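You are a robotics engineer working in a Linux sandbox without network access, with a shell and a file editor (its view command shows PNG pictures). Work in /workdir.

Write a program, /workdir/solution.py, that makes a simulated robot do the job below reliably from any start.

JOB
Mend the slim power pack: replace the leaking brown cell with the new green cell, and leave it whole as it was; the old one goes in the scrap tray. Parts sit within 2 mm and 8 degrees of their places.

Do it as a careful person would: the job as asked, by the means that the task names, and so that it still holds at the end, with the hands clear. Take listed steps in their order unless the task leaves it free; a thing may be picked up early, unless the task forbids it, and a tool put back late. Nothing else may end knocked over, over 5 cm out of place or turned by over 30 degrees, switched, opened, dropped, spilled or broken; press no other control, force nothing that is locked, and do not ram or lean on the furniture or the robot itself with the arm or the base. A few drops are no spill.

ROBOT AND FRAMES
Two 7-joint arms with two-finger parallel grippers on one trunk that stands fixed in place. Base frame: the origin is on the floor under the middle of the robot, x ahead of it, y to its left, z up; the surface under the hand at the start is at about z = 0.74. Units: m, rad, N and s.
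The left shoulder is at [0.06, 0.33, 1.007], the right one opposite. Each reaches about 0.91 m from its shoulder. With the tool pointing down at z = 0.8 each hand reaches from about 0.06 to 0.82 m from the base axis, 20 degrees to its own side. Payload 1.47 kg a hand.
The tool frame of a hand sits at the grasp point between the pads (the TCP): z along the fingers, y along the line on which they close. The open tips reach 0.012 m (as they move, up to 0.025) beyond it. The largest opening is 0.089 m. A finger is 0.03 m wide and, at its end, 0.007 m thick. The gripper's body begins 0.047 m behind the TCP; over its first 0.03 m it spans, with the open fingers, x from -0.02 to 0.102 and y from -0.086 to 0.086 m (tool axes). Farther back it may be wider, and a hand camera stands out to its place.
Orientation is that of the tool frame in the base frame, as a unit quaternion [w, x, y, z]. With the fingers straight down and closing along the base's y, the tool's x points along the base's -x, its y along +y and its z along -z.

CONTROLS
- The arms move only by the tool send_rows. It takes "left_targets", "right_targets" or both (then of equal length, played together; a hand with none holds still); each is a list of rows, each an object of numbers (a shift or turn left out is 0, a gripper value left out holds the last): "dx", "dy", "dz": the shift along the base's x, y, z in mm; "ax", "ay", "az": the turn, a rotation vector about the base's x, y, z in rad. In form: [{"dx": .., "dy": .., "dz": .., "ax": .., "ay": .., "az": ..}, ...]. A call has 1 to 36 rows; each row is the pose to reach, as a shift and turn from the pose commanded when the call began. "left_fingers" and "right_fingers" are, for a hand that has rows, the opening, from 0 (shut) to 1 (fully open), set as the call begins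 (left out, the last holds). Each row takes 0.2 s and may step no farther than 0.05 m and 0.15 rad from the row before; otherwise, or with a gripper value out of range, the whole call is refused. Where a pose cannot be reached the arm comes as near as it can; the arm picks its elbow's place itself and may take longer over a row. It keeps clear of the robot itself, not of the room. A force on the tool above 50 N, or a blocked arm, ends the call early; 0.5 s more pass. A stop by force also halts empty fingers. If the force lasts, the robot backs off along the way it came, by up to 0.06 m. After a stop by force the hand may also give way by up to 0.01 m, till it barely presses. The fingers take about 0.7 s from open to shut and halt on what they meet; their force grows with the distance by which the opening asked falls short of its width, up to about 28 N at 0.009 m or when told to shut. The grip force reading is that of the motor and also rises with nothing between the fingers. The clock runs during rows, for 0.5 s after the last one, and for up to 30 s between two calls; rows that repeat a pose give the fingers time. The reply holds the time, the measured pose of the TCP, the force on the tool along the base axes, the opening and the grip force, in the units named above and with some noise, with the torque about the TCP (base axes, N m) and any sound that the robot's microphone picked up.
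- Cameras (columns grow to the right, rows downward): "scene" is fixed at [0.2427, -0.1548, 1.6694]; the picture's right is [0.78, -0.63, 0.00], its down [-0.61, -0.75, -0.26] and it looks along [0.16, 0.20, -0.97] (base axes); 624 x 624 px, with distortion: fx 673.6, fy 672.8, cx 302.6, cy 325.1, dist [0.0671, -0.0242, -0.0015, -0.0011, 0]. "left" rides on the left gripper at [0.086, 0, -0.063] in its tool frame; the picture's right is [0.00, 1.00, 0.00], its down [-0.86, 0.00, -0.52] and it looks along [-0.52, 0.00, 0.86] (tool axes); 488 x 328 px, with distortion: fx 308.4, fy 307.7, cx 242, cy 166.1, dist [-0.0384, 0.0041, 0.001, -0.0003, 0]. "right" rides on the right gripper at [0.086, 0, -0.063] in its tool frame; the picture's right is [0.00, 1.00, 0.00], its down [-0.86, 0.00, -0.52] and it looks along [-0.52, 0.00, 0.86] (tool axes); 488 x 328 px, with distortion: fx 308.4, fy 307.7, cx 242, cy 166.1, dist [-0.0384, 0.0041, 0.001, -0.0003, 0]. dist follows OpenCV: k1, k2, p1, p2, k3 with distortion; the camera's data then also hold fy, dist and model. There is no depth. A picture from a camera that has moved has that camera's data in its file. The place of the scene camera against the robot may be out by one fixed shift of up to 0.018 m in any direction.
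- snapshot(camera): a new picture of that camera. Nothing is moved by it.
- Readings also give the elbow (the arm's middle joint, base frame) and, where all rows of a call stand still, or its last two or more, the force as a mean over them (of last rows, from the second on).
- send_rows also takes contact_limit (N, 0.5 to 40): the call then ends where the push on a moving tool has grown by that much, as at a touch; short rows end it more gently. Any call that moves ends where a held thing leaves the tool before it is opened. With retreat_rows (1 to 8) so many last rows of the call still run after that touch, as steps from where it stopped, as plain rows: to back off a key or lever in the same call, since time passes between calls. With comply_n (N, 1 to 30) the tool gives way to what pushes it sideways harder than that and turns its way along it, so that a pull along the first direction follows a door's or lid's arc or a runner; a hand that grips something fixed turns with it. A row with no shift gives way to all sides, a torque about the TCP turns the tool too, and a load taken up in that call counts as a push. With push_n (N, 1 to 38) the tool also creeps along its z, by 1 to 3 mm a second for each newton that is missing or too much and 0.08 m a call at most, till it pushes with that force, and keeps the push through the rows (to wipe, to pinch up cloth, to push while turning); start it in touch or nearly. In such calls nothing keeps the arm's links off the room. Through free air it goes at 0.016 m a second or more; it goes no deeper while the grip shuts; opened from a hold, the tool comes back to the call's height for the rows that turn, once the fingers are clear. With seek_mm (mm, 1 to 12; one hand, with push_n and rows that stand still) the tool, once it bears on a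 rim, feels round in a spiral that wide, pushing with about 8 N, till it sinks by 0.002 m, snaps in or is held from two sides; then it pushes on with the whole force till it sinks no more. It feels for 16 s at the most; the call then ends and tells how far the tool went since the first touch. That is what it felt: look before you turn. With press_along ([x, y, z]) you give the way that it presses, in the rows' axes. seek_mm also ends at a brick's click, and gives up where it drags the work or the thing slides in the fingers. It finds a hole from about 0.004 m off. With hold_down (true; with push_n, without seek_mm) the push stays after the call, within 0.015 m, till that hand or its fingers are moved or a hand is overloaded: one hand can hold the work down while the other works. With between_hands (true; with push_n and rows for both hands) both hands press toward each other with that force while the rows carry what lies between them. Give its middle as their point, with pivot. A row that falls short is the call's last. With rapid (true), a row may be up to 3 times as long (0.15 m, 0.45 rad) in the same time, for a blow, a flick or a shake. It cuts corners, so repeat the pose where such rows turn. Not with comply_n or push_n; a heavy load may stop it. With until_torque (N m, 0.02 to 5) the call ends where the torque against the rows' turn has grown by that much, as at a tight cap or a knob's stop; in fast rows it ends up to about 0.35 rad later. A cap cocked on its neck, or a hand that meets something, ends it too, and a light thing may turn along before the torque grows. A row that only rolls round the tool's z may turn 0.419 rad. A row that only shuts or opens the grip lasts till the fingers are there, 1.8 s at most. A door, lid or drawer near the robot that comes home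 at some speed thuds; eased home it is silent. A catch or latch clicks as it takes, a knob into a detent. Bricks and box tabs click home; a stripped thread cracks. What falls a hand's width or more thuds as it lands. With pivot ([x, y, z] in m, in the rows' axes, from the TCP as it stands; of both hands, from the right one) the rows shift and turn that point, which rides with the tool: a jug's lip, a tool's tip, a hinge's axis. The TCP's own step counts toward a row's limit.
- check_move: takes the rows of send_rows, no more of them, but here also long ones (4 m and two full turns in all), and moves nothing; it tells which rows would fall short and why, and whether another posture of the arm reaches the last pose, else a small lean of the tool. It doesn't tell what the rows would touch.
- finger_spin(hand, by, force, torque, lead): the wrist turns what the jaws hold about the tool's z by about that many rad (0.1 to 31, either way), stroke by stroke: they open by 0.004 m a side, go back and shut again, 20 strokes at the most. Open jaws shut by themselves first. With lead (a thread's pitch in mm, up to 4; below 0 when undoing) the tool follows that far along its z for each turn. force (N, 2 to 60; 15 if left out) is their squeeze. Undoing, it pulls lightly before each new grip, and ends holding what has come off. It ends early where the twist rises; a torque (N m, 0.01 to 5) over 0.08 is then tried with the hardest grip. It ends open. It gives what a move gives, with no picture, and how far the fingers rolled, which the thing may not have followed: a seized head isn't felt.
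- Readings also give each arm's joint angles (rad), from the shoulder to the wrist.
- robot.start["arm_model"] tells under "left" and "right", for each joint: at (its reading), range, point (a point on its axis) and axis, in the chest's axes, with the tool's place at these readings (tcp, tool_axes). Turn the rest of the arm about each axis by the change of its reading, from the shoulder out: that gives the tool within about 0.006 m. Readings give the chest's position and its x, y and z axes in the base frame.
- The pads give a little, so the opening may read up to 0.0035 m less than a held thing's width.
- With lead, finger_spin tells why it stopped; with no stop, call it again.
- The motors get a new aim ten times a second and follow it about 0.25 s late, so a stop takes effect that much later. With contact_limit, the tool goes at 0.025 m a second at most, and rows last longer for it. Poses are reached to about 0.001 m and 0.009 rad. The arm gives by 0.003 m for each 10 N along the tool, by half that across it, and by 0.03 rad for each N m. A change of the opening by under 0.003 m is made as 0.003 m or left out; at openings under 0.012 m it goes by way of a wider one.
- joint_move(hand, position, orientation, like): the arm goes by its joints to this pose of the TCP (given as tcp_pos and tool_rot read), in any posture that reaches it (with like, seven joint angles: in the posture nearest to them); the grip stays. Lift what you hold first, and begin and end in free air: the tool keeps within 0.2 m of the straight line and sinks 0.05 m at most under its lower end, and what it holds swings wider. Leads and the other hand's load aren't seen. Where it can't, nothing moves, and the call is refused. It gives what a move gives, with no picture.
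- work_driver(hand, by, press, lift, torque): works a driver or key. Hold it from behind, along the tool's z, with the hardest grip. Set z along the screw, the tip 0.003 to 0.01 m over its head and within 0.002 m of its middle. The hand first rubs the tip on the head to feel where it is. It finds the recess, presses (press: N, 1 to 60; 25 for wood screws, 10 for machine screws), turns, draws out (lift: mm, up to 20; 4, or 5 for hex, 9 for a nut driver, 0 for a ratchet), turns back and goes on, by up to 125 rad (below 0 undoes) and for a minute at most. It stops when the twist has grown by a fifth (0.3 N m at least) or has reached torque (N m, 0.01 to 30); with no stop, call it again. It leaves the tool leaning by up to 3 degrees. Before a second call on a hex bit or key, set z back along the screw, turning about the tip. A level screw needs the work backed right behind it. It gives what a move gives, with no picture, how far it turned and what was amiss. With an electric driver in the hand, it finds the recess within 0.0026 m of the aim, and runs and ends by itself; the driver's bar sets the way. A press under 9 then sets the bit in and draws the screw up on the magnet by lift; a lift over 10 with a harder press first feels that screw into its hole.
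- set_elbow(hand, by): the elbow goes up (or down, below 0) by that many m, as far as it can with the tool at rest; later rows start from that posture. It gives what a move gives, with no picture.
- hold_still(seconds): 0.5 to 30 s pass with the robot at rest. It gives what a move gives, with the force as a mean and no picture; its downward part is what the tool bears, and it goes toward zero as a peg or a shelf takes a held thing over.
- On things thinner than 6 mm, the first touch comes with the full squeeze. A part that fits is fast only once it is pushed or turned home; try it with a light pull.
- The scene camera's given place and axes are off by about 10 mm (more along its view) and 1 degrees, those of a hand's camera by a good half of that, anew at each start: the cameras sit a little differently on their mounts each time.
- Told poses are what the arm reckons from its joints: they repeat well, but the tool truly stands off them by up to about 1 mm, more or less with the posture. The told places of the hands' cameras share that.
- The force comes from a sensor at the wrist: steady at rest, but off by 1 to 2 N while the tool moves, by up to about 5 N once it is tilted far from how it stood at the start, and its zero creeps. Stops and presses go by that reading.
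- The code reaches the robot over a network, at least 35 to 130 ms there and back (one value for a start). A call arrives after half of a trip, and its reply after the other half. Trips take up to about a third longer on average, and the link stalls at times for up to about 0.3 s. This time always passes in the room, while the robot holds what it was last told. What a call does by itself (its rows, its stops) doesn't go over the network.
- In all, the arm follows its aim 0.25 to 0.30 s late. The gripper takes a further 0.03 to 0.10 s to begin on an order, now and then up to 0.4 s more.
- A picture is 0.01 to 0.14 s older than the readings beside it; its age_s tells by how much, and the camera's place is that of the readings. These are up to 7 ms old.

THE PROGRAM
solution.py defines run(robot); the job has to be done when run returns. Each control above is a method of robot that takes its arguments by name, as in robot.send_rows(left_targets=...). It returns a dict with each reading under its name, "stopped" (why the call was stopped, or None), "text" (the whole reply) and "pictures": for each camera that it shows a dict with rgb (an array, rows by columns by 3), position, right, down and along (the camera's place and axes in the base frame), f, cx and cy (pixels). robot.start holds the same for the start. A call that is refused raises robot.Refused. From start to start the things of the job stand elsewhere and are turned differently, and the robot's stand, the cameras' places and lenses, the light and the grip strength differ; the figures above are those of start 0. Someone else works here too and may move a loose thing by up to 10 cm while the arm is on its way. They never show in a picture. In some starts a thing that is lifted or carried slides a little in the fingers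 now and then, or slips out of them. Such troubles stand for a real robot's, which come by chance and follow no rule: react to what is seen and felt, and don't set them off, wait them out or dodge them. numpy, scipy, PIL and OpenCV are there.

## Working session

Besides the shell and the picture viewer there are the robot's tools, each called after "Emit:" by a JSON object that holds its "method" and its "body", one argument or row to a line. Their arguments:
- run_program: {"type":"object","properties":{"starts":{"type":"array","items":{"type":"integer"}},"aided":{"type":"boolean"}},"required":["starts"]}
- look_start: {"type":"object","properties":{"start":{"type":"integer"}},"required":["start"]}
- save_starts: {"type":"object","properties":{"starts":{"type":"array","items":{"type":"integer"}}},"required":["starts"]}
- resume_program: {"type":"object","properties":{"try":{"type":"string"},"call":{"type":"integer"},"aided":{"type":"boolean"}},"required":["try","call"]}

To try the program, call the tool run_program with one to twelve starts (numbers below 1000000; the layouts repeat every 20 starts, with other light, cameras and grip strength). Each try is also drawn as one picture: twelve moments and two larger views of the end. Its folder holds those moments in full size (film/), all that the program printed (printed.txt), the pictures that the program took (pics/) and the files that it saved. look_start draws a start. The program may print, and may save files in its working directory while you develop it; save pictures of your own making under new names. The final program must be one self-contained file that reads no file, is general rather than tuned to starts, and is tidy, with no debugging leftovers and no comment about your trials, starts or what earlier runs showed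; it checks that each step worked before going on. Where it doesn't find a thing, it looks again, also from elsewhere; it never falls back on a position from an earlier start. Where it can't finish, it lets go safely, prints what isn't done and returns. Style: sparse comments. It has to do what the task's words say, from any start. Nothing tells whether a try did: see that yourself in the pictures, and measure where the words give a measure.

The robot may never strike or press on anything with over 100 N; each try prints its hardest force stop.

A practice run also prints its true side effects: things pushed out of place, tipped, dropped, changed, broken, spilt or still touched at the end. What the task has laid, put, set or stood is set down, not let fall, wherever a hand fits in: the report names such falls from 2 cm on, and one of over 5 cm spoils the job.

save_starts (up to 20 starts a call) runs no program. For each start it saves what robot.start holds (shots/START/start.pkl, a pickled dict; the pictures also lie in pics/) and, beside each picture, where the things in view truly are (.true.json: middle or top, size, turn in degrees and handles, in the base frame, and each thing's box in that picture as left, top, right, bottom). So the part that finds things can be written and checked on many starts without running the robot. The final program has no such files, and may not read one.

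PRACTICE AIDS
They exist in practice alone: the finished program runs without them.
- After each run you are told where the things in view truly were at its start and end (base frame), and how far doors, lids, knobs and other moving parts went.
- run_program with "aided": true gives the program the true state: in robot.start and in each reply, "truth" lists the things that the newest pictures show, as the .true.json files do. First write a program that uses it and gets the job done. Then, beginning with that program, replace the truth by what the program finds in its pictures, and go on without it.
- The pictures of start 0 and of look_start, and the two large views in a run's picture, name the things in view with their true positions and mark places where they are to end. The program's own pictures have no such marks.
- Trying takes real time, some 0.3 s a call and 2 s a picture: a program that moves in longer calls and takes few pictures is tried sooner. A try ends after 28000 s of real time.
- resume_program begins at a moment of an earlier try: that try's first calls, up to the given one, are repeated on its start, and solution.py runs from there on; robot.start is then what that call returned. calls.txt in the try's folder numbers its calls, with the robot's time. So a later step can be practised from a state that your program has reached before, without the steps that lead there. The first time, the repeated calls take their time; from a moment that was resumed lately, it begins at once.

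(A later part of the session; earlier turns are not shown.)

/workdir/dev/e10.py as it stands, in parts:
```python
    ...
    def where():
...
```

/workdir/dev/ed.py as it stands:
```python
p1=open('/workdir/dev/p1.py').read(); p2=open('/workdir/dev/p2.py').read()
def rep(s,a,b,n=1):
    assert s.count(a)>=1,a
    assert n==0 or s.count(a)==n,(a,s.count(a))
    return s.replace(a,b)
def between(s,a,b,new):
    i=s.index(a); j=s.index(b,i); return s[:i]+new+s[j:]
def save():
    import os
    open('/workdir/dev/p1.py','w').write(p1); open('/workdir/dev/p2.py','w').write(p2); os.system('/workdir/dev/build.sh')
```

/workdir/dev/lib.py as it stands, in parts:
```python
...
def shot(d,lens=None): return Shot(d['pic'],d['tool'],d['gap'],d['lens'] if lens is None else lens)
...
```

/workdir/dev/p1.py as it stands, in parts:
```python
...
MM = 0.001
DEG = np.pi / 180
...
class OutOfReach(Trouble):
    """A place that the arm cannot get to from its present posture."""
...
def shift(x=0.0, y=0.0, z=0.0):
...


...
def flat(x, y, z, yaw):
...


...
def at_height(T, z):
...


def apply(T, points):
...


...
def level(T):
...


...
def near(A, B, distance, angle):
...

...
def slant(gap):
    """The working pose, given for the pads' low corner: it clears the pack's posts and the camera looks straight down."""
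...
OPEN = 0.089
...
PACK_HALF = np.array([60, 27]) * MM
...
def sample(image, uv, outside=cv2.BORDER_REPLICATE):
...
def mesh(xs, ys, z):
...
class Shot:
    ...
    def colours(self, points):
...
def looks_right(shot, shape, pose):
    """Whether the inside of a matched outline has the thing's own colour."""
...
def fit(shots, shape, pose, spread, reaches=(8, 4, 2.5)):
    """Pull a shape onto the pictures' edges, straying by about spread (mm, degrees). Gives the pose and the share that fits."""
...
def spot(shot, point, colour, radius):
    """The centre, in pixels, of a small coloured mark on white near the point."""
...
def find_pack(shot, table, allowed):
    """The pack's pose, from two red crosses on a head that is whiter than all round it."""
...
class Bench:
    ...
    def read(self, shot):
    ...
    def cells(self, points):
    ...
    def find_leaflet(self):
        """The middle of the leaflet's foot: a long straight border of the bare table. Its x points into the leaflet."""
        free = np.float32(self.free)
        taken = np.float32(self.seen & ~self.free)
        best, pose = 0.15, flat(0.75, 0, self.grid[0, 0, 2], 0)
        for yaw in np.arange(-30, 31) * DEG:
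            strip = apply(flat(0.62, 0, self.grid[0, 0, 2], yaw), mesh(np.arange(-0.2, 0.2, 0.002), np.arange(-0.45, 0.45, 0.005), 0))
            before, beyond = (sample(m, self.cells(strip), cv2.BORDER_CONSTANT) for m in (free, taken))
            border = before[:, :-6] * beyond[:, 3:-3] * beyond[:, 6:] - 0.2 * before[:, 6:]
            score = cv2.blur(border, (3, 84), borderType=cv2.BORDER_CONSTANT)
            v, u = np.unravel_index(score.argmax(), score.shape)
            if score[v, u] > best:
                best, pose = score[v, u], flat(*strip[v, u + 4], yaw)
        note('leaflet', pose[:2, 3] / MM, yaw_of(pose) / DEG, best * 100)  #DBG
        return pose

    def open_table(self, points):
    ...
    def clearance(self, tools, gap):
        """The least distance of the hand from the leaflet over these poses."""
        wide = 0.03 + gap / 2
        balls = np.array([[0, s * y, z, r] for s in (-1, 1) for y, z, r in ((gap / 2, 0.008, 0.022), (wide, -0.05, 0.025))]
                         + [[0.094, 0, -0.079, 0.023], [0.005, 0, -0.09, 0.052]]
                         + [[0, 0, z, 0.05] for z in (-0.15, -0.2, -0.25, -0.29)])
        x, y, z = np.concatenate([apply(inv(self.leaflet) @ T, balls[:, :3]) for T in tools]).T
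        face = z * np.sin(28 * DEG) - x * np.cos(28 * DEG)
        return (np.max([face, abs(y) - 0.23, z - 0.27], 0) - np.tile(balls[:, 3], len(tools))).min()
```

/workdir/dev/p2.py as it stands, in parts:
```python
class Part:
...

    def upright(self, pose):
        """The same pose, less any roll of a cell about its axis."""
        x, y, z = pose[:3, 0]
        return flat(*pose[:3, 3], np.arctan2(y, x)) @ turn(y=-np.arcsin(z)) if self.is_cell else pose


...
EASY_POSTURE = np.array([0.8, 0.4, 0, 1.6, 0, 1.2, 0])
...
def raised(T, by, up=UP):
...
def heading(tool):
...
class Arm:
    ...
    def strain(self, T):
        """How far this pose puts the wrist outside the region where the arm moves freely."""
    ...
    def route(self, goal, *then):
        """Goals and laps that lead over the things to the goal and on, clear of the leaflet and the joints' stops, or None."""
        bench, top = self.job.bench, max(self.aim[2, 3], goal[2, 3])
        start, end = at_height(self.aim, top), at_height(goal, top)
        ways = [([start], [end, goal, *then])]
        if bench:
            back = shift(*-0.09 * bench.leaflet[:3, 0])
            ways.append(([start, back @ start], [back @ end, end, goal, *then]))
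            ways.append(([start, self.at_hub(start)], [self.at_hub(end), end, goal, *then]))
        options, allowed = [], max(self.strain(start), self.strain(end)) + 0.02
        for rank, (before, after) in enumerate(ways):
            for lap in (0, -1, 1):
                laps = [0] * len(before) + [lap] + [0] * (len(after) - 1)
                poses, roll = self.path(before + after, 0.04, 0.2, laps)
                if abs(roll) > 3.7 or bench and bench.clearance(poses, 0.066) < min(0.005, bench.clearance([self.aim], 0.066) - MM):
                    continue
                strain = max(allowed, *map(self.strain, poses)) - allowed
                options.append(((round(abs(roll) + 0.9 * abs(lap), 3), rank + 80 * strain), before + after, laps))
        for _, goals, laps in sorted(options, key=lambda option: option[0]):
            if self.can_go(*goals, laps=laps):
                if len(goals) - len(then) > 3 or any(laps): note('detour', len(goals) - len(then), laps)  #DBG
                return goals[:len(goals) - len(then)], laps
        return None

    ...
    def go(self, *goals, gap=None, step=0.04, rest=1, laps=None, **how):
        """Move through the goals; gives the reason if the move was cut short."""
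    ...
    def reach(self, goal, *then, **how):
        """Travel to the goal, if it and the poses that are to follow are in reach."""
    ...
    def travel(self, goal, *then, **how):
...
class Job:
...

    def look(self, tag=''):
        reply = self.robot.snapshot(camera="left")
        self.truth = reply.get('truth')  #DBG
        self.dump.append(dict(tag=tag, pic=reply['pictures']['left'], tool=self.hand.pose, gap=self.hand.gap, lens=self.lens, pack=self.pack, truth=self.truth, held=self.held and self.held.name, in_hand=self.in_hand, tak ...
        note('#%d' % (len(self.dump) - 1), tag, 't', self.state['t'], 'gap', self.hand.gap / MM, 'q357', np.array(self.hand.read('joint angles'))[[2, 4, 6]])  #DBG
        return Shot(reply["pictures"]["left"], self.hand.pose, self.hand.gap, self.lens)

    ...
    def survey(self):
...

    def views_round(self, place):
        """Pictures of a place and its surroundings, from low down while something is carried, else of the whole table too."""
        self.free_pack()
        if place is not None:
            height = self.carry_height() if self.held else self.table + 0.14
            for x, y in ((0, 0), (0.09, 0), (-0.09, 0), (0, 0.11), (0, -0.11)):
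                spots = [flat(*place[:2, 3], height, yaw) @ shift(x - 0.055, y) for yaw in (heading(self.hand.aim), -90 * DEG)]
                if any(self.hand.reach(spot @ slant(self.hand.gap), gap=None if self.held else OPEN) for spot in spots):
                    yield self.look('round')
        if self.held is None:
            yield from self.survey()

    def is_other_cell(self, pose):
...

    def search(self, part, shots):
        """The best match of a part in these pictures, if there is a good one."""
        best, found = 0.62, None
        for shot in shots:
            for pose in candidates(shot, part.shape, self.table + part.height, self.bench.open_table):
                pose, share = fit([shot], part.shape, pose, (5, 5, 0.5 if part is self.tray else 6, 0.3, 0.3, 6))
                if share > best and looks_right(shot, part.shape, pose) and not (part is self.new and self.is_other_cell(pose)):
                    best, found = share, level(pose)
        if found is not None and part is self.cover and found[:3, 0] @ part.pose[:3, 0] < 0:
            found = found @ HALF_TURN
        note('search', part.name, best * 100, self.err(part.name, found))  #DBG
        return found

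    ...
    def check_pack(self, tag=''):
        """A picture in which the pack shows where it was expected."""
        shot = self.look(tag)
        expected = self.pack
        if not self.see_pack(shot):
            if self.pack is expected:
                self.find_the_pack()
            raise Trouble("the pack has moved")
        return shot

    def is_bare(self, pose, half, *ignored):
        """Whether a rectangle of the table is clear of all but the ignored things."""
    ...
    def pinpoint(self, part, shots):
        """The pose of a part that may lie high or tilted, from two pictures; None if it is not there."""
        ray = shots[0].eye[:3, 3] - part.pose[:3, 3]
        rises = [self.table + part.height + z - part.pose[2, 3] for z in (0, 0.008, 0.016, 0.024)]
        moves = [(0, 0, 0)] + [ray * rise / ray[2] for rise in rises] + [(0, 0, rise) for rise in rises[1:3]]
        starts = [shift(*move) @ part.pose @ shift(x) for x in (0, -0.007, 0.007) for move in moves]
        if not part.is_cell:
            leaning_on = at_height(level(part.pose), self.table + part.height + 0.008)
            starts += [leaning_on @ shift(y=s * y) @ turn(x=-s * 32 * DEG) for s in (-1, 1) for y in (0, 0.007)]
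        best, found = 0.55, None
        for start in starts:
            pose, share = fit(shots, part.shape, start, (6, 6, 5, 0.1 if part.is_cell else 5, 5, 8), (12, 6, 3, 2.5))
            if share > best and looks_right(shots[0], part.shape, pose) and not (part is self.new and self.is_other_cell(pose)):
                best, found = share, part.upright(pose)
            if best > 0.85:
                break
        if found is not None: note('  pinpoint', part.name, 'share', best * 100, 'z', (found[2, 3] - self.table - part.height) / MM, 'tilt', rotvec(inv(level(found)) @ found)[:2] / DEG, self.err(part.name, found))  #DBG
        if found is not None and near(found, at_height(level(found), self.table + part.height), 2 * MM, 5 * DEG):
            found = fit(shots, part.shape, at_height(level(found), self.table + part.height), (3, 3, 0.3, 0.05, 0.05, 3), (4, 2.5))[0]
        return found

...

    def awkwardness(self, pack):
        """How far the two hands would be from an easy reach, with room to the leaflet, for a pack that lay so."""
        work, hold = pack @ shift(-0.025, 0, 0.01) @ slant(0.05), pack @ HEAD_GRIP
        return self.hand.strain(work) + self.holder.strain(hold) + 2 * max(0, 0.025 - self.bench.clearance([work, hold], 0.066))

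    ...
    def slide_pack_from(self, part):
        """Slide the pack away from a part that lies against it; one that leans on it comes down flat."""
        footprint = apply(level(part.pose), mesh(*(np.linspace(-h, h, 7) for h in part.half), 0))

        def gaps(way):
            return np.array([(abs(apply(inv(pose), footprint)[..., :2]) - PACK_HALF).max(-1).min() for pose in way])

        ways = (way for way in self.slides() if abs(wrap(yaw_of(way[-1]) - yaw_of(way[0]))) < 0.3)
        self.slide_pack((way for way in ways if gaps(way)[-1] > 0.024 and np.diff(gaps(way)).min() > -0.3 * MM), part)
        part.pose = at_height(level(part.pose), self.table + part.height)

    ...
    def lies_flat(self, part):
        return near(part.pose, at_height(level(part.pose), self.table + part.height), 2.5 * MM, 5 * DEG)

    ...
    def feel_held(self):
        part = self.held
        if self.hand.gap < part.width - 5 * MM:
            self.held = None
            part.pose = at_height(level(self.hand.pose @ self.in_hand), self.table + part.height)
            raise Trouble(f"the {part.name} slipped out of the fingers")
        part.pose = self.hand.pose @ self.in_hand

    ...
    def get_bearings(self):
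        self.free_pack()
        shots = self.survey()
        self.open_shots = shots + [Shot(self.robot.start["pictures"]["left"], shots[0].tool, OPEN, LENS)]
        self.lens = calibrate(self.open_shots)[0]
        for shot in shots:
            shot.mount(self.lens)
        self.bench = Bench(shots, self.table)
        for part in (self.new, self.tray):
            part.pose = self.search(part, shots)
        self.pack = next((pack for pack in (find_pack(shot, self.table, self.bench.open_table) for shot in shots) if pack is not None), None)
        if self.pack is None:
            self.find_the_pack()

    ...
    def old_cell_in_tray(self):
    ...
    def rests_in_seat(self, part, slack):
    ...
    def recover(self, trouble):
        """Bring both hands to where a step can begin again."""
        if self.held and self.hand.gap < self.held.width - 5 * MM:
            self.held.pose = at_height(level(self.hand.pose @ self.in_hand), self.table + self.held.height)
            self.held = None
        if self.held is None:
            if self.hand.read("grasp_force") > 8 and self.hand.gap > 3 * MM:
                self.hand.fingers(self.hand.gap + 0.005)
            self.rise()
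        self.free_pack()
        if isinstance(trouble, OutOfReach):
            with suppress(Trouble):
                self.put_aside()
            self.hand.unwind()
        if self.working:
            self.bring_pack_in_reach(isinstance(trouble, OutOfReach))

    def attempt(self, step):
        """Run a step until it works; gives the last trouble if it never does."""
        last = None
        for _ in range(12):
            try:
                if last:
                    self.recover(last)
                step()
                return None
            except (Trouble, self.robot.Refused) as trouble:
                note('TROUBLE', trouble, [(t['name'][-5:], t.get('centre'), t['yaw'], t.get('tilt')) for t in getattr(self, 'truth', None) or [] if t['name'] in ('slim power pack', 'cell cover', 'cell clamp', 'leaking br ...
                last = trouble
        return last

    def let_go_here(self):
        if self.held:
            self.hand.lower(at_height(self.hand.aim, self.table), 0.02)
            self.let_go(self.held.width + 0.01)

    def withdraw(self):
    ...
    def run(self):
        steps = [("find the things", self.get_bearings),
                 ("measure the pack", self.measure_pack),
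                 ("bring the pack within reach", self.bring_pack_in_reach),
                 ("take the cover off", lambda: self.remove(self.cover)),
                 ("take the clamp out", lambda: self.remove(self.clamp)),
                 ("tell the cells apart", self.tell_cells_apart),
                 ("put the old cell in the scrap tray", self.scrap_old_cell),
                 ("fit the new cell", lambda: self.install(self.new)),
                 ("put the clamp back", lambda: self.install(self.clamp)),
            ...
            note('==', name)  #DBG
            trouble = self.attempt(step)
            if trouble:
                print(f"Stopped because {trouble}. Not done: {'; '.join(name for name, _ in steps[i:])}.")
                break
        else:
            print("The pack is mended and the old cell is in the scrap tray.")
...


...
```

```bash
cd /workdir; tail -8 dev/p2.py; cat > /tmp/e.py <<'E'
exec(open('/workdir/dev/ed.py').read())
p2=rep(p2,'''        shots = self.survey()
        self.open_shots''','''        shots = self.survey()
        if not shots:
            raise OutOfReach("the table is out of reach")
        self.open_shots''')
p2=rep(p2,"except (Trouble, self.robot.Refused) as trouble:","except (Trouble, self.robot.Refused, ValueError, cv2.error) as trouble:")
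p2=rep(p2,'''            self.attempt(step)

''','''            self.attempt(step)
        if self.slid and not near(self.pack, self.place, 0.05, 30 * DEG):
            print("Not done: slide the pack back to its place.")

''')
save()
E
python /tmp/e.py
cat > dev/final.py <<'E'
import re
s=open('/workdir/dev/p1.py').read()+open('/workdir/dev/p2.py').read()
s=''.join(l for l in s.splitlines(True) if '#DBG' not in l)
s=re.sub(r"\b(look|check_pack)\('[^']*'( \+ [a-z.]+)?\)",r"\1()",s)
s=s.replace("(self, tag='')","(self)").replace("self.look(tag)","self.look()")
s=re.sub(r"\n\n\n+(    )",r"\n\n\1",s)
s=re.sub(r"\n{4,}","\n\n\n",s)
open('/workdir/solution.py','w').write(s)
E
cat > dev/build.sh <<'E'
#!/bin/bash
cd /workdir
if [ "$1" = final ]; then python dev/final.py; else cat dev/p1.py dev/p2.py > solution.py; fi
python -m py_compile solution.py && wc -l solution.py
E
dev/build.sh final; grep -n -i 'tag\|note(\|truth\|dump\|pickle\|open(\|six(\|\.err(\|LOG' solution.py; python -m pyflakes solution.py; awk 'length>120' solution.py | wc -l;  awk 'length>130' solution.py | wc -l; grep -n '#' solution.py; tail -30 solution.py
python - <<'E'
import ast,re
s=open('/workdir/solution.py').read();t=ast.parse(s)
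names=[n.name for n in ast.walk(t) if isinstance(n,(ast.FunctionDef,ast.ClassDef))]+[x.id for n in t.body if isinstance(n,ast.Assign) for x in n.targets if isinstance(x,ast.Name)]+[a.asname or a.name for n in t.body if isinstance(n,(ast.Import,ast.ImportFrom)) for a in n.names]
print('unused',[n for n in set(names) if len(re.findall(r'\b'+n+r'\b',s))<2])
attrs={n.attr for n in ast.walk(t) if isinstance(n,ast.Attribute) and isinstance(n.ctx,ast.Store)};loads={n.attr for n in ast.walk(t) if isinstance(n,ast.Attribute) and isinstance(n.ctx,ast.Load)}
print('attrs never read',attrs-loads)
for f in ast.walk(t):
    if isinstance(f,ast.FunctionDef):
        st={n.id for n in ast.walk(f) if isinstance(n,ast.Name) and isinstance(n.ctx,ast.Store)}|{a.arg for a in f.args.args};ld={n.id for n in ast.walk(f) if isinstance(n,ast.Name) and isinstance(n.ctx,ast.Load)}
        if st-ld-{'_'}: print(f.name,st-ld-{'_'})
E
```

```text
def run(robot):
    job = Job(robot)  #DBG
    try: return job.run()  #DBG
    except Exception: import traceback; note(traceback.format_exc()); return print(LOG[-1][-400:])  #DBG
    finally: pickle.dump(job.dump, open('data.pkl', 'wb')); open('log.txt', 'w').write('\n'.join(LOG) + '\n')  #DBG
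    Job(robot).run()
1432 solution.py
1382 solution.py
458:        view = np.log(sample(blur(shot.image, 1.1 * shot.scale(self.grid[0, 0, 2])), uv))
609:        stages = [now, *(np.where([1, 0, 1, 0, 1, 0, 1], q, [0, 0, 0, 2.3, 0, 0, 0]) for q in (now, EASY_POSTURE)), EASY_POSTURE]
610:        for joints in np.concatenate([np.linspace(a, b, 4)[1:] for a, b in zip(stages, stages[1:])]):
1256:        floor = cv2.morphologyEx(g, cv2.MORPH_CLOSE, np.ones((25, 25)))
40
16
23:# Poses are 4 x 4 matrices.
103:# The pack's frame lies on the table under its middle, with x toward the white head.
108:# Weights of red, green and blue.
230:# A shape gives, for an eye in the thing's own frame (mm), its outlines with their colours and least contrasts.
659:        # The joints stop a little at random, so only part of a small miss is a lasting error.
718:    # Finding
881:    # Handling
1091:                # Over its seat the cover's front edge runs together with the head's.
1172:            # Half way down, its rear wall is drawn up against the pack's.
1192:    # The steps
1295:        # After a mishap, start afresh from the flat table, with the clamp under the cover checked.
        self.free_pack()
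        self.hand.go(at_height(self.hand.aim, max(self.hand.aim[2, 3], self.table + 0.16)))

    def run(self):
        steps = [("find the things", self.get_bearings),
                 ("measure the pack", self.measure_pack),
                 ("bring the pack within reach", self.bring_pack_in_reach),
                 ("take the cover off", lambda: self.remove(self.cover)),
                 ("take the clamp out", lambda: self.remove(self.clamp)),
                 ("tell the cells apart", self.tell_cells_apart),
                 ("put the old cell in the scrap tray", self.scrap_old_cell),
                 ("fit the new cell", lambda: self.install(self.new)),
                 ("put the clamp back", lambda: self.install(self.clamp)),
                 ("put the cover back", lambda: self.install(self.cover))]
        for i, (name, step) in enumerate(steps):
            trouble = self.attempt(step)
            if trouble:
                print(f"Stopped because {trouble}. Not done: {'; '.join(name for name, _ in steps[i:])}.")
                break
        else:
            print("The pack is mended and the old cell is in the scrap tray.")
        self.working = False
        for step in (self.put_aside, self.let_go_here, self.return_pack, self.withdraw):
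            self.attempt(step)
        if self.slid and not near(self.pack, self.place, 0.05, 30 * DEG):
            print("Not done: slide the pack back to its place.")


def run(robot):
    Job(robot).run()
unused []
attrs never read set()
candidates {'score'}
python3.13: No module named pyflakes
```

```bash
cd /workdir; cat dev/p1.py dev/p2.py | grep -v '#DBG' | awk 'length>120'; python -c "import black" ; python -c "import autopep8"; python -c "import yapf"
```

```text
    """The working pose, given for the pads' low corner: it clears the pack's posts and the camera looks straight down."""
    """Pull a shape onto the pictures' edges, straying by about spread (mm, degrees). Gives the pose and the share that fits."""
            return np.concatenate([((shot.pixels(apply(moved, points)) - uv) * normal).sum(1) for shot, points, uv, normal in matches])
        found &= (behind.min(1) > 0.6) & (np.ptp(behind, axis=1) < 0.2) & (sample(shot.frame, uv, cv2.BORDER_CONSTANT) > 0.99)
    """The camera's true place on the hand, from the open fingers and from views (shot, indices, pixels) of the pack's marks."""
            strip = apply(flat(0.62, 0, self.grid[0, 0, 2], yaw), mesh(np.arange(-0.2, 0.2, 0.002), np.arange(-0.45, 0.45, 0.005), 0))
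        return self.open_table(points).all() and sample(np.float32(self.free), self.cells(points), cv2.BORDER_CONSTANT).min() > 0.4
        balls = np.array([[0, s * y, z, r] for s in (-1, 1) for y, z, r in ((gap / 2, 0.008, 0.022), (wide, -0.05, 0.025))]
        """Poses through the goals, with so many extra laps about the vertical on each leg, and the wrist's roll at the end."""
        stages = [now, *(np.where([1, 0, 1, 0, 1, 0, 1], q, [0, 0, 0, 2.3, 0, 0, 0]) for q in (now, EASY_POSTURE)), EASY_POSTURE]
        """Goals and laps that lead over the things to the goal and on, clear of the leaflet and the joints' stops, or None."""
                if abs(roll) > 3.7 or bench and bench.clearance(poses, 0.066) < min(0.005, bench.clearance([self.aim], 0.066) - MM):
            raise (OutOfReach if "reach" in stop or "blocked" in stop else Trouble)(f"the {self.name} hand was stopped on its way")
        if (self.aim - goal)[:3, 3] @ up < slow + MM or not self.go(raised(goal, slow, up), step=3 * MM, contact_limit=limit):
        """Pictures of a place and its surroundings, from low down while something is carried, else of the whole table too."""
                spots = [flat(*place[:2, 3], height, yaw) @ shift(x - 0.055, y) for yaw in (heading(self.hand.aim), -90 * DEG)]
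                if share > best and looks_right(shot, part.shape, pose) and not (part is self.new and self.is_other_cell(pose)):
            if share > best and looks_right(shots[0], part.shape, pose) and not (part is self.new and self.is_other_cell(pose)):
            found = fit(shots, part.shape, at_height(level(found), self.table + part.height), (3, 3, 0.3, 0.05, 0.05, 3), (4, 2.5))[0]
                aside = level(part.pose) @ way @ shift(-0.035, 0.03 * np.sign(heading(grip) + 1e-9), 0.065) @ slant(OPEN)
        return self.hand.strain(work) + self.holder.strain(hold) + 2 * max(0, 0.025 - self.bench.clearance([work, hold], 0.066))
        way = next((way for way in ways if all(self.is_bare(pose, PACK_HALF + margin, "pack", *ignored) for pose in way[1:])
        """Draw a part to where it has room and is in easy reach, with the shut fingers on its top; a cell goes along its axis."""
            return norm(move) + 3 * min(self.hand.strain(T) + 2 * max(0, 0.025 - self.bench.clearance([T], OPEN)) for T in grips)
            for yaw in np.array([0, 180, 90, -90, 45, -45]) * DEG if self.is_bare(goal, part.half + [0.008, 0.022], part) else ():
                if part is not self.clamp and sideways < (3.5 if part.is_cell else 12) * MM and upward < 8 * MM and angle < 8 * DEG:
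        self.hand.travel(at_height(self.pack @ place @ part.grip, self.table + 0.04) @ slant(part.width), gap=part.width + 0.012)
            fits = [fit([shot], part.shape, raised(pose, -i * 4 * MM), (along, 0.7, 2.5, 0.3, 1.2, 1), (6, 3, 2.5)) for i in range(3)]
        spots = mesh(np.arange(-0.3, 0.011 if self.holding else 0.3, 0.01), np.arange(-0.3, 0.301, 0.01), part.height).reshape(-1, 3)
        spots = sorted(spots, key=lambda spot: np.hypot(spot[0] - x, spot[1] - y) + 4 * self.hand.strain(self.pack @ shift(*spot) @ grip))
                if any(norm(spot - other) < 0.05 for other in given) or not self.is_bare(pose, part.half + margin, part):
        """Bring the held part over its seat, by pictures that show both, and lower it past the rim; each try aims a little aside."""
        if part is self.cover and not self.hand.go(raised(self.pack @ seat, 0.0105) @ inv(self.in_hand), step=2 * MM, contact_limit=2.5):
        self.pack = next((pack for pack in (find_pack(shot, self.table, self.bench.open_table) for shot in shots) if pack is not None), None)
            if any(self.hand.reach(self.pack @ flat(x * MM, s * y * MM, z * MM, s * yaw * DEG) @ slant(OPEN), gap=OPEN) for s in (1, 0)):
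        views = [flat(*self.tray.pose[:2, 3], self.table + 0.08, yaw) @ shift(-0.05) @ slant(OPEN) for yaw in (heading(self.hand.aim), -90 * DEG)]
        _, g, b = np.moveaxis(shot.colours(apply(self.tray.pose, mesh(np.arange(-50, 51), np.arange(-35, 36), -18) * MM)), 2, 0)
        if self.held is None and not old.seated and norm((old.pose - tray.pose)[:2, 3]) < 0.1 and self.old_cell_in_tray():
        part.seated = self.rests_in_seat(part, (4.5 if part is self.cover else 3.2) * MM) and (part.snapped or part is self.clamp)
        rim, slack, ahead = np.multiply({self.new: (13.5, 11, 0.8), self.clamp: (7.5, 2.8, 0), self.cover: (17, 3.5, -1.2)}[part], MM)Traceback (most recent call last):
  File "<string>", line 1, in <module>
    import black
ModuleNotFoundError: No module named 'black'
Traceback (most recent call last):
  File "<string>", line 1, in <module>
    import autopep8
ModuleNotFoundError: No module named 'autopep8'
Traceback (most recent call last):
  File "<string>", line 1, in <module>
    import yapf
ModuleNotFoundError: No module named 'yapf'
```

```bash
cd /workdir; cp dev/p1.py /tmp/p1_old.py; cp dev/p2.py /tmp/p2_old.py; cat > /tmp/e.py <<'E'
exec(open('/workdir/dev/ed.py').read())
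def R(a,b):
    global p1,p2
    if a in p1: p1=rep(p1,a,b)
    else: p2=rep(p2,a,b)
R("given for the pads' low corner: it clears the pack's posts and the camera looks straight down.","given for the pads' low corner: it clears the pack's posts, the camera looking down.")
R("Pull a shape onto the pictures' edges, straying by about spread (mm, degrees). Gives the pose and the share that fits.","Pull a shape onto the pictures' edges, within about spread (mm, degrees). Gives its pose and matching share.")
R("* normal).sum(1) for shot, points, uv, normal in matches])","* normal).sum(1)\n                                   for shot, points, uv, normal in matches])")
R("< 0.2) & (sample(shot.frame, uv, cv2.BORDER_CONSTANT) > 0.99)","< 0.2)\n        found &= sample(shot.frame, uv, cv2.BORDER_CONSTANT) > 0.99")
R("The camera's true place on the hand, from the open fingers and from views (shot, indices, pixels) of the pack's marks.","The camera's place on the hand, from the open fingers and views (shot, indices, pixels) of the pack's marks.")
R("""        for yaw in np.arange(-30, 31) * DEG:
            strip = apply(flat(0.62, 0, self.grid[0, 0, 2], yaw), mesh(np.arange(-0.2, 0.2, 0.002), np.arange(-0.45, 0.45, 0.005), 0))""","""        patch = mesh(np.arange(-0.2, 0.2, 0.002), np.arange(-0.45, 0.45, 0.005), 0)
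        for yaw in np.arange(-30, 31) * DEG:
            strip = apply(flat(0.62, 0, self.grid[0, 0, 2], yaw), patch)""")
R("        return self.open_table(points).all() and sample(np.float32(self.free), self.cells(points), cv2.BORDER_CONSTANT).min() > 0.4","        free = sample(np.float32(self.free), self.cells(points), cv2.BORDER_CONSTANT)\n        return self.open_table(points).all() and free.min() > 0.4")
R("""        wide = 0.03 + gap / 2
        balls = np.array([[0, s * y, z, r] for s in (-1, 1) for y, z, r in ((gap / 2, 0.008, 0.022), (wide, -0.05, 0.025))]""","""        finger = (gap / 2, 0.008, 0.022), (0.03 + gap / 2, -0.05, 0.025)
        balls = np.array([[0, s * y, z, r] for s in (-1, 1) for y, z, r in finger]""")
R("Poses through the goals, with so many extra laps about the vertical on each leg, and the wrist's roll at the end.","Poses through the goals, with so many extra laps about the vertical on each leg; and the wrist's end roll.")
R("        stages = [now, *(np.where([1, 0, 1, 0, 1, 0, 1], q, [0, 0, 0, 2.3, 0, 0, 0]) for q in (now, EASY_POSTURE)), EASY_POSTURE]","        straight = [np.where([1, 0, 1, 0, 1, 0, 1], q, [0, 0, 0, 2.3, 0, 0, 0]) for q in (now, EASY_POSTURE)]\n        stages = [now, *straight, EASY_POSTURE]")
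R("Goals and laps that lead over the things to the goal and on, clear of the leaflet and the joints' stops, or None.","Goals and laps that lead to the goal and on, clear of the things and the joints' stops; or None.")
R("""        options, allowed = [], max(self.strain(start), self.strain(end)) + 0.02
""","""        options, allowed = [], max(self.strain(start), self.strain(end)) + 0.02
        closest = bench and min(0.005, bench.clearance([self.aim], 0.066) - MM)
""")
R("< min(0.005, bench.clearance([self.aim], 0.066) - MM):","< closest:")
R("""            raise (OutOfReach if "reach" in stop or "blocked" in stop else Trouble)(f""","""            kind = OutOfReach if "reach" in stop or "blocked" in stop else Trouble
            raise kind(f""")
R("        if (self.aim - goal)[:3, 3] @ up < slow + MM or not self.go(","        close = (self.aim - goal)[:3, 3] @ up < slow + MM\n        if close or not self.go(")
R("Pictures of a place and its surroundings, from low down while something is carried, else of the whole table too.","Pictures of a place and its surroundings; with the hand empty, of the whole table too.")
R("                spots = [flat(*place[:2, 3], height, yaw) @ shift(x - 0.055, y) for yaw in (heading(self.hand.aim), -90 * DEG)]","                spots = [flat(*place[:2, 3], height, yaw) @ shift(x - 0.055, y) for yaw in self.headings()]")
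R("    def views_round(self, place):","""    def headings(self):
        return heading(self.hand.aim), -90 * DEG

    def views_round(self, place):""")
R("""    def search(self, part, shots):""","""    def shows(self, shot, part, pose):
        return looks_right(shot, part.shape, pose) and not (part is self.new and self.is_other_cell(pose))

    def search(self, part, shots):""")
R("looks_right(shot, part.shape, pose) and not (part is self.new and self.is_other_cell(pose)):","self.shows(shot, part, pose):")
R("looks_right(shots[0], part.shape, pose) and not (part is self.new and self.is_other_cell(pose)):","self.shows(shots[0], part, pose):")
R("""    def upright(self, pose):""","""    def lying(self, pose, table):
        return at_height(level(pose), table + self.height)

    def upright(self, pose):""")
R("near(found, at_height(level(found), self.table + part.height), 2 * MM","near(found, part.lying(found, self.table), 2 * MM")
R("part.shape, at_height(level(found), self.table + part.height), (3","part.shape, part.lying(found, self.table), (3")
R("part.pose = at_height(level(part.pose), self.table + part.height)","part.pose = part.lying(part.pose, self.table)")
R("near(part.pose, at_height(level(part.pose), self.table + part.height), 2.5","near(part.pose, part.lying(part.pose, self.table), 2.5")
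R("part.pose = at_height(level(self.hand.pose @ self.in_hand), self.table + part.height)","part.pose = part.lying(self.hand.pose @ self.in_hand, self.table)")
R("""        if self.held and self.hand.gap < self.held.width - 5 * MM:
            self.held.pose = at_height(level(self.hand.pose @ self.in_hand), self.table + self.held.height)
            self.held = None
""","""        if self.held:
            with suppress(Trouble):
                self.feel_held()
""")
R("                aside = level(part.pose) @ way @ shift(-0.035, 0.03 * np.sign(heading(grip) + 1e-9), 0.065) @ slant(OPEN)","                aside = level(part.pose) @ way @ shift(-0.035, np.copysign(0.03, heading(grip)), 0.065) @ slant(OPEN)")
R("self.holder.strain(hold) + 2 * max(0, 0.025 - self.bench.clearance([work, hold], 0.066))","self.holder.strain(hold) + self.crowding([work, hold], 0.066)")
R("""    def awkwardness(self, pack):""","""    def crowding(self, tools, gap):
        return 2 * max(0, 0.025 - self.bench.clearance(tools, gap))

    def awkwardness(self, pack):""")
R("self.hand.strain(T) + 2 * max(0, 0.025 - self.bench.clearance([T], OPEN)) for T","self.hand.strain(T) + self.crowding([T], OPEN) for T")
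R("""        way = next((way for way in ways if all(self.is_bare(pose, PACK_HALF + margin, "pack", *ignored) for pose in way[1:])
                    and self.hand.route(*(pose @ grip for pose in way))), None)""","""        bare = (way for way in ways if all(self.is_bare(T, PACK_HALF + margin, "pack", *ignored) for T in way[1:]))
        way = next((way for way in bare if self.hand.route(*(pose @ grip for pose in way))), None)""")
R("Draw a part to where it has room and is in easy reach, with the shut fingers on its top; a cell goes along its axis.","Draw a part to where it is easy to take, with the shut fingers on its top; a cell goes along its axis.")
R("""            for yaw in np.array([0, 180, 90, -90, 45, -45]) * DEG if self.is_bare(goal, part.half + [0.008, 0.022], part) else ():""","""            if not self.is_bare(goal, part.half + [0.008, 0.022], part):
                continue
            for yaw in np.radians([0, 180, 90, -90, 45, -45]):""")
R("""                if part is not self.clamp and sideways < (3.5 if part.is_cell else 12) * MM and upward < 8 * MM and angle < 8 * DEG:""","""                in_seat = sideways < (3.5 if part.is_cell else 12) * MM and upward < 8 * MM and angle < 8 * DEG
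                if in_seat and part is not self.clamp:""")
R("        self.hand.travel(at_height(self.pack @ place @ part.grip, self.table + 0.04) @ slant(part.width), gap=part.width + 0.012)","        above = at_height(self.pack @ place @ part.grip, self.table + 0.04)\n        self.hand.travel(above @ slant(part.width), gap=part.width + 0.012)")
R("            fits = [fit([shot], part.shape, raised(pose, -i * 4 * MM), (along, 0.7, 2.5, 0.3, 1.2, 1), (6, 3, 2.5)) for i in range(3)]","            spread = along, 0.7, 2.5, 0.3, 1.2, 1\n            fits = [fit([shot], part.shape, raised(pose, -i * 4 * MM), spread, (6, 3, 2.5)) for i in range(3)]")
R("        spots = mesh(np.arange(-0.3, 0.011 if self.holding else 0.3, 0.01), np.arange(-0.3, 0.301, 0.01), part.height).reshape(-1, 3)","        steps = np.arange(-0.3, 0.301, 0.01)\n        spots = mesh(steps[steps < 0.011] if self.holding else steps, steps, part.height).reshape(-1, 3)")
R("        spots = sorted(spots, key=lambda spot: np.hypot(spot[0] - x, spot[1] - y) + 4 * self.hand.strain(self.pack @ shift(*spot) @ grip))","        strains = np.array([self.hand.strain(self.pack @ shift(*spot) @ grip) for spot in spots])\n        spots = spots[np.argsort(norm(spots[:, :2] - [x, y], axis=1) + 4 * strains)]")
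R("                if any(norm(spot - other) < 0.05 for other in given) or not self.is_bare(pose, part.half + margin, part):","                if any(norm(spot - old) < 0.05 for old in given) or not self.is_bare(pose, part.half + margin, part):")
R("Bring the held part over its seat, by pictures that show both, and lower it past the rim; each try aims a little aside.","Line the held part up with its seat by sight and lower it past the rim; a repeat aims a little aside.")
R("""        if part is self.cover and not self.hand.go(raised(self.pack @ seat, 0.0105) @ inv(self.in_hand), step=2 * MM, contact_limit=2.5):""","""        half_way = raised(self.pack @ seat, 0.0105) @ inv(self.in_hand)
        if part is self.cover and not self.hand.go(half_way, step=2 * MM, contact_limit=2.5):""")
R("        self.pack = next((pack for pack in (find_pack(shot, self.table, self.bench.open_table) for shot in shots) if pack is not None), None)","        packs = (find_pack(shot, self.table, self.bench.open_table) for shot in shots)\n        self.pack = next((pack for pack in packs if pack is not None), None)")
R("            if any(self.hand.reach(self.pack @ flat(x * MM, s * y * MM, z * MM, s * yaw * DEG) @ slant(OPEN), gap=OPEN) for s in (1, 0)):","            spots = [self.pack @ flat(x * MM, s * y * MM, z * MM, s * yaw * DEG) for s in (1, 0)]\n            if any(self.hand.reach(spot @ slant(OPEN), gap=OPEN) for spot in spots):")
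R("""@ shift(-0.05) @ slant(OPEN) for yaw in (heading(self.hand.aim), -90 * DEG)]
        if not any(self.hand.reach(view, gap=OPEN) for view in views):""","""@ shift(-0.05) for yaw in self.headings()]
        if not any(self.hand.reach(view @ slant(OPEN), gap=OPEN) for view in views):""")
R("        _, g, b = np.moveaxis(shot.colours(apply(self.tray.pose, mesh(np.arange(-50, 51), np.arange(-35, 36), -18) * MM)), 2, 0)","        inside = mesh(np.arange(-50, 51), np.arange(-35, 36), -18) * MM\n        _, g, b = np.moveaxis(shot.colours(apply(self.tray.pose, inside)), 2, 0)")
R("        if self.held is None and not old.seated and norm((old.pose - tray.pose)[:2, 3]) < 0.1 and self.old_cell_in_tray():","        by_tray = self.held is None and not old.seated and norm((old.pose - tray.pose)[:2, 3]) < 0.1\n        if by_tray and self.old_cell_in_tray():")
R("        part.seated = self.rests_in_seat(part, (4.5 if part is self.cover else 3.2) * MM) and (","        slack = (4.5 if part is self.cover else 3.2) * MM\n        part.seated = self.rests_in_seat(part, slack) and (")
R("        rim, slack, ahead = np.multiply({self.new: (13.5, 11, 0.8), self.clamp: (7.5, 2.8, 0), self.cover: (17, 3.5, -1.2)}[part], MM)","        fitting = {self.new: (13.5, 11, 0.8), self.clamp: (7.5, 2.8, 0), self.cover: (17, 3.5, -1.2)}\n        rim, slack, ahead = np.multiply(fitting[part], MM)")
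save()
E
python /tmp/e.py; dev/build.sh final; awk 'length>120' solution.py; dev/build.sh
```

```text
1466 solution.py
1416 solution.py
1466 solution.py
```

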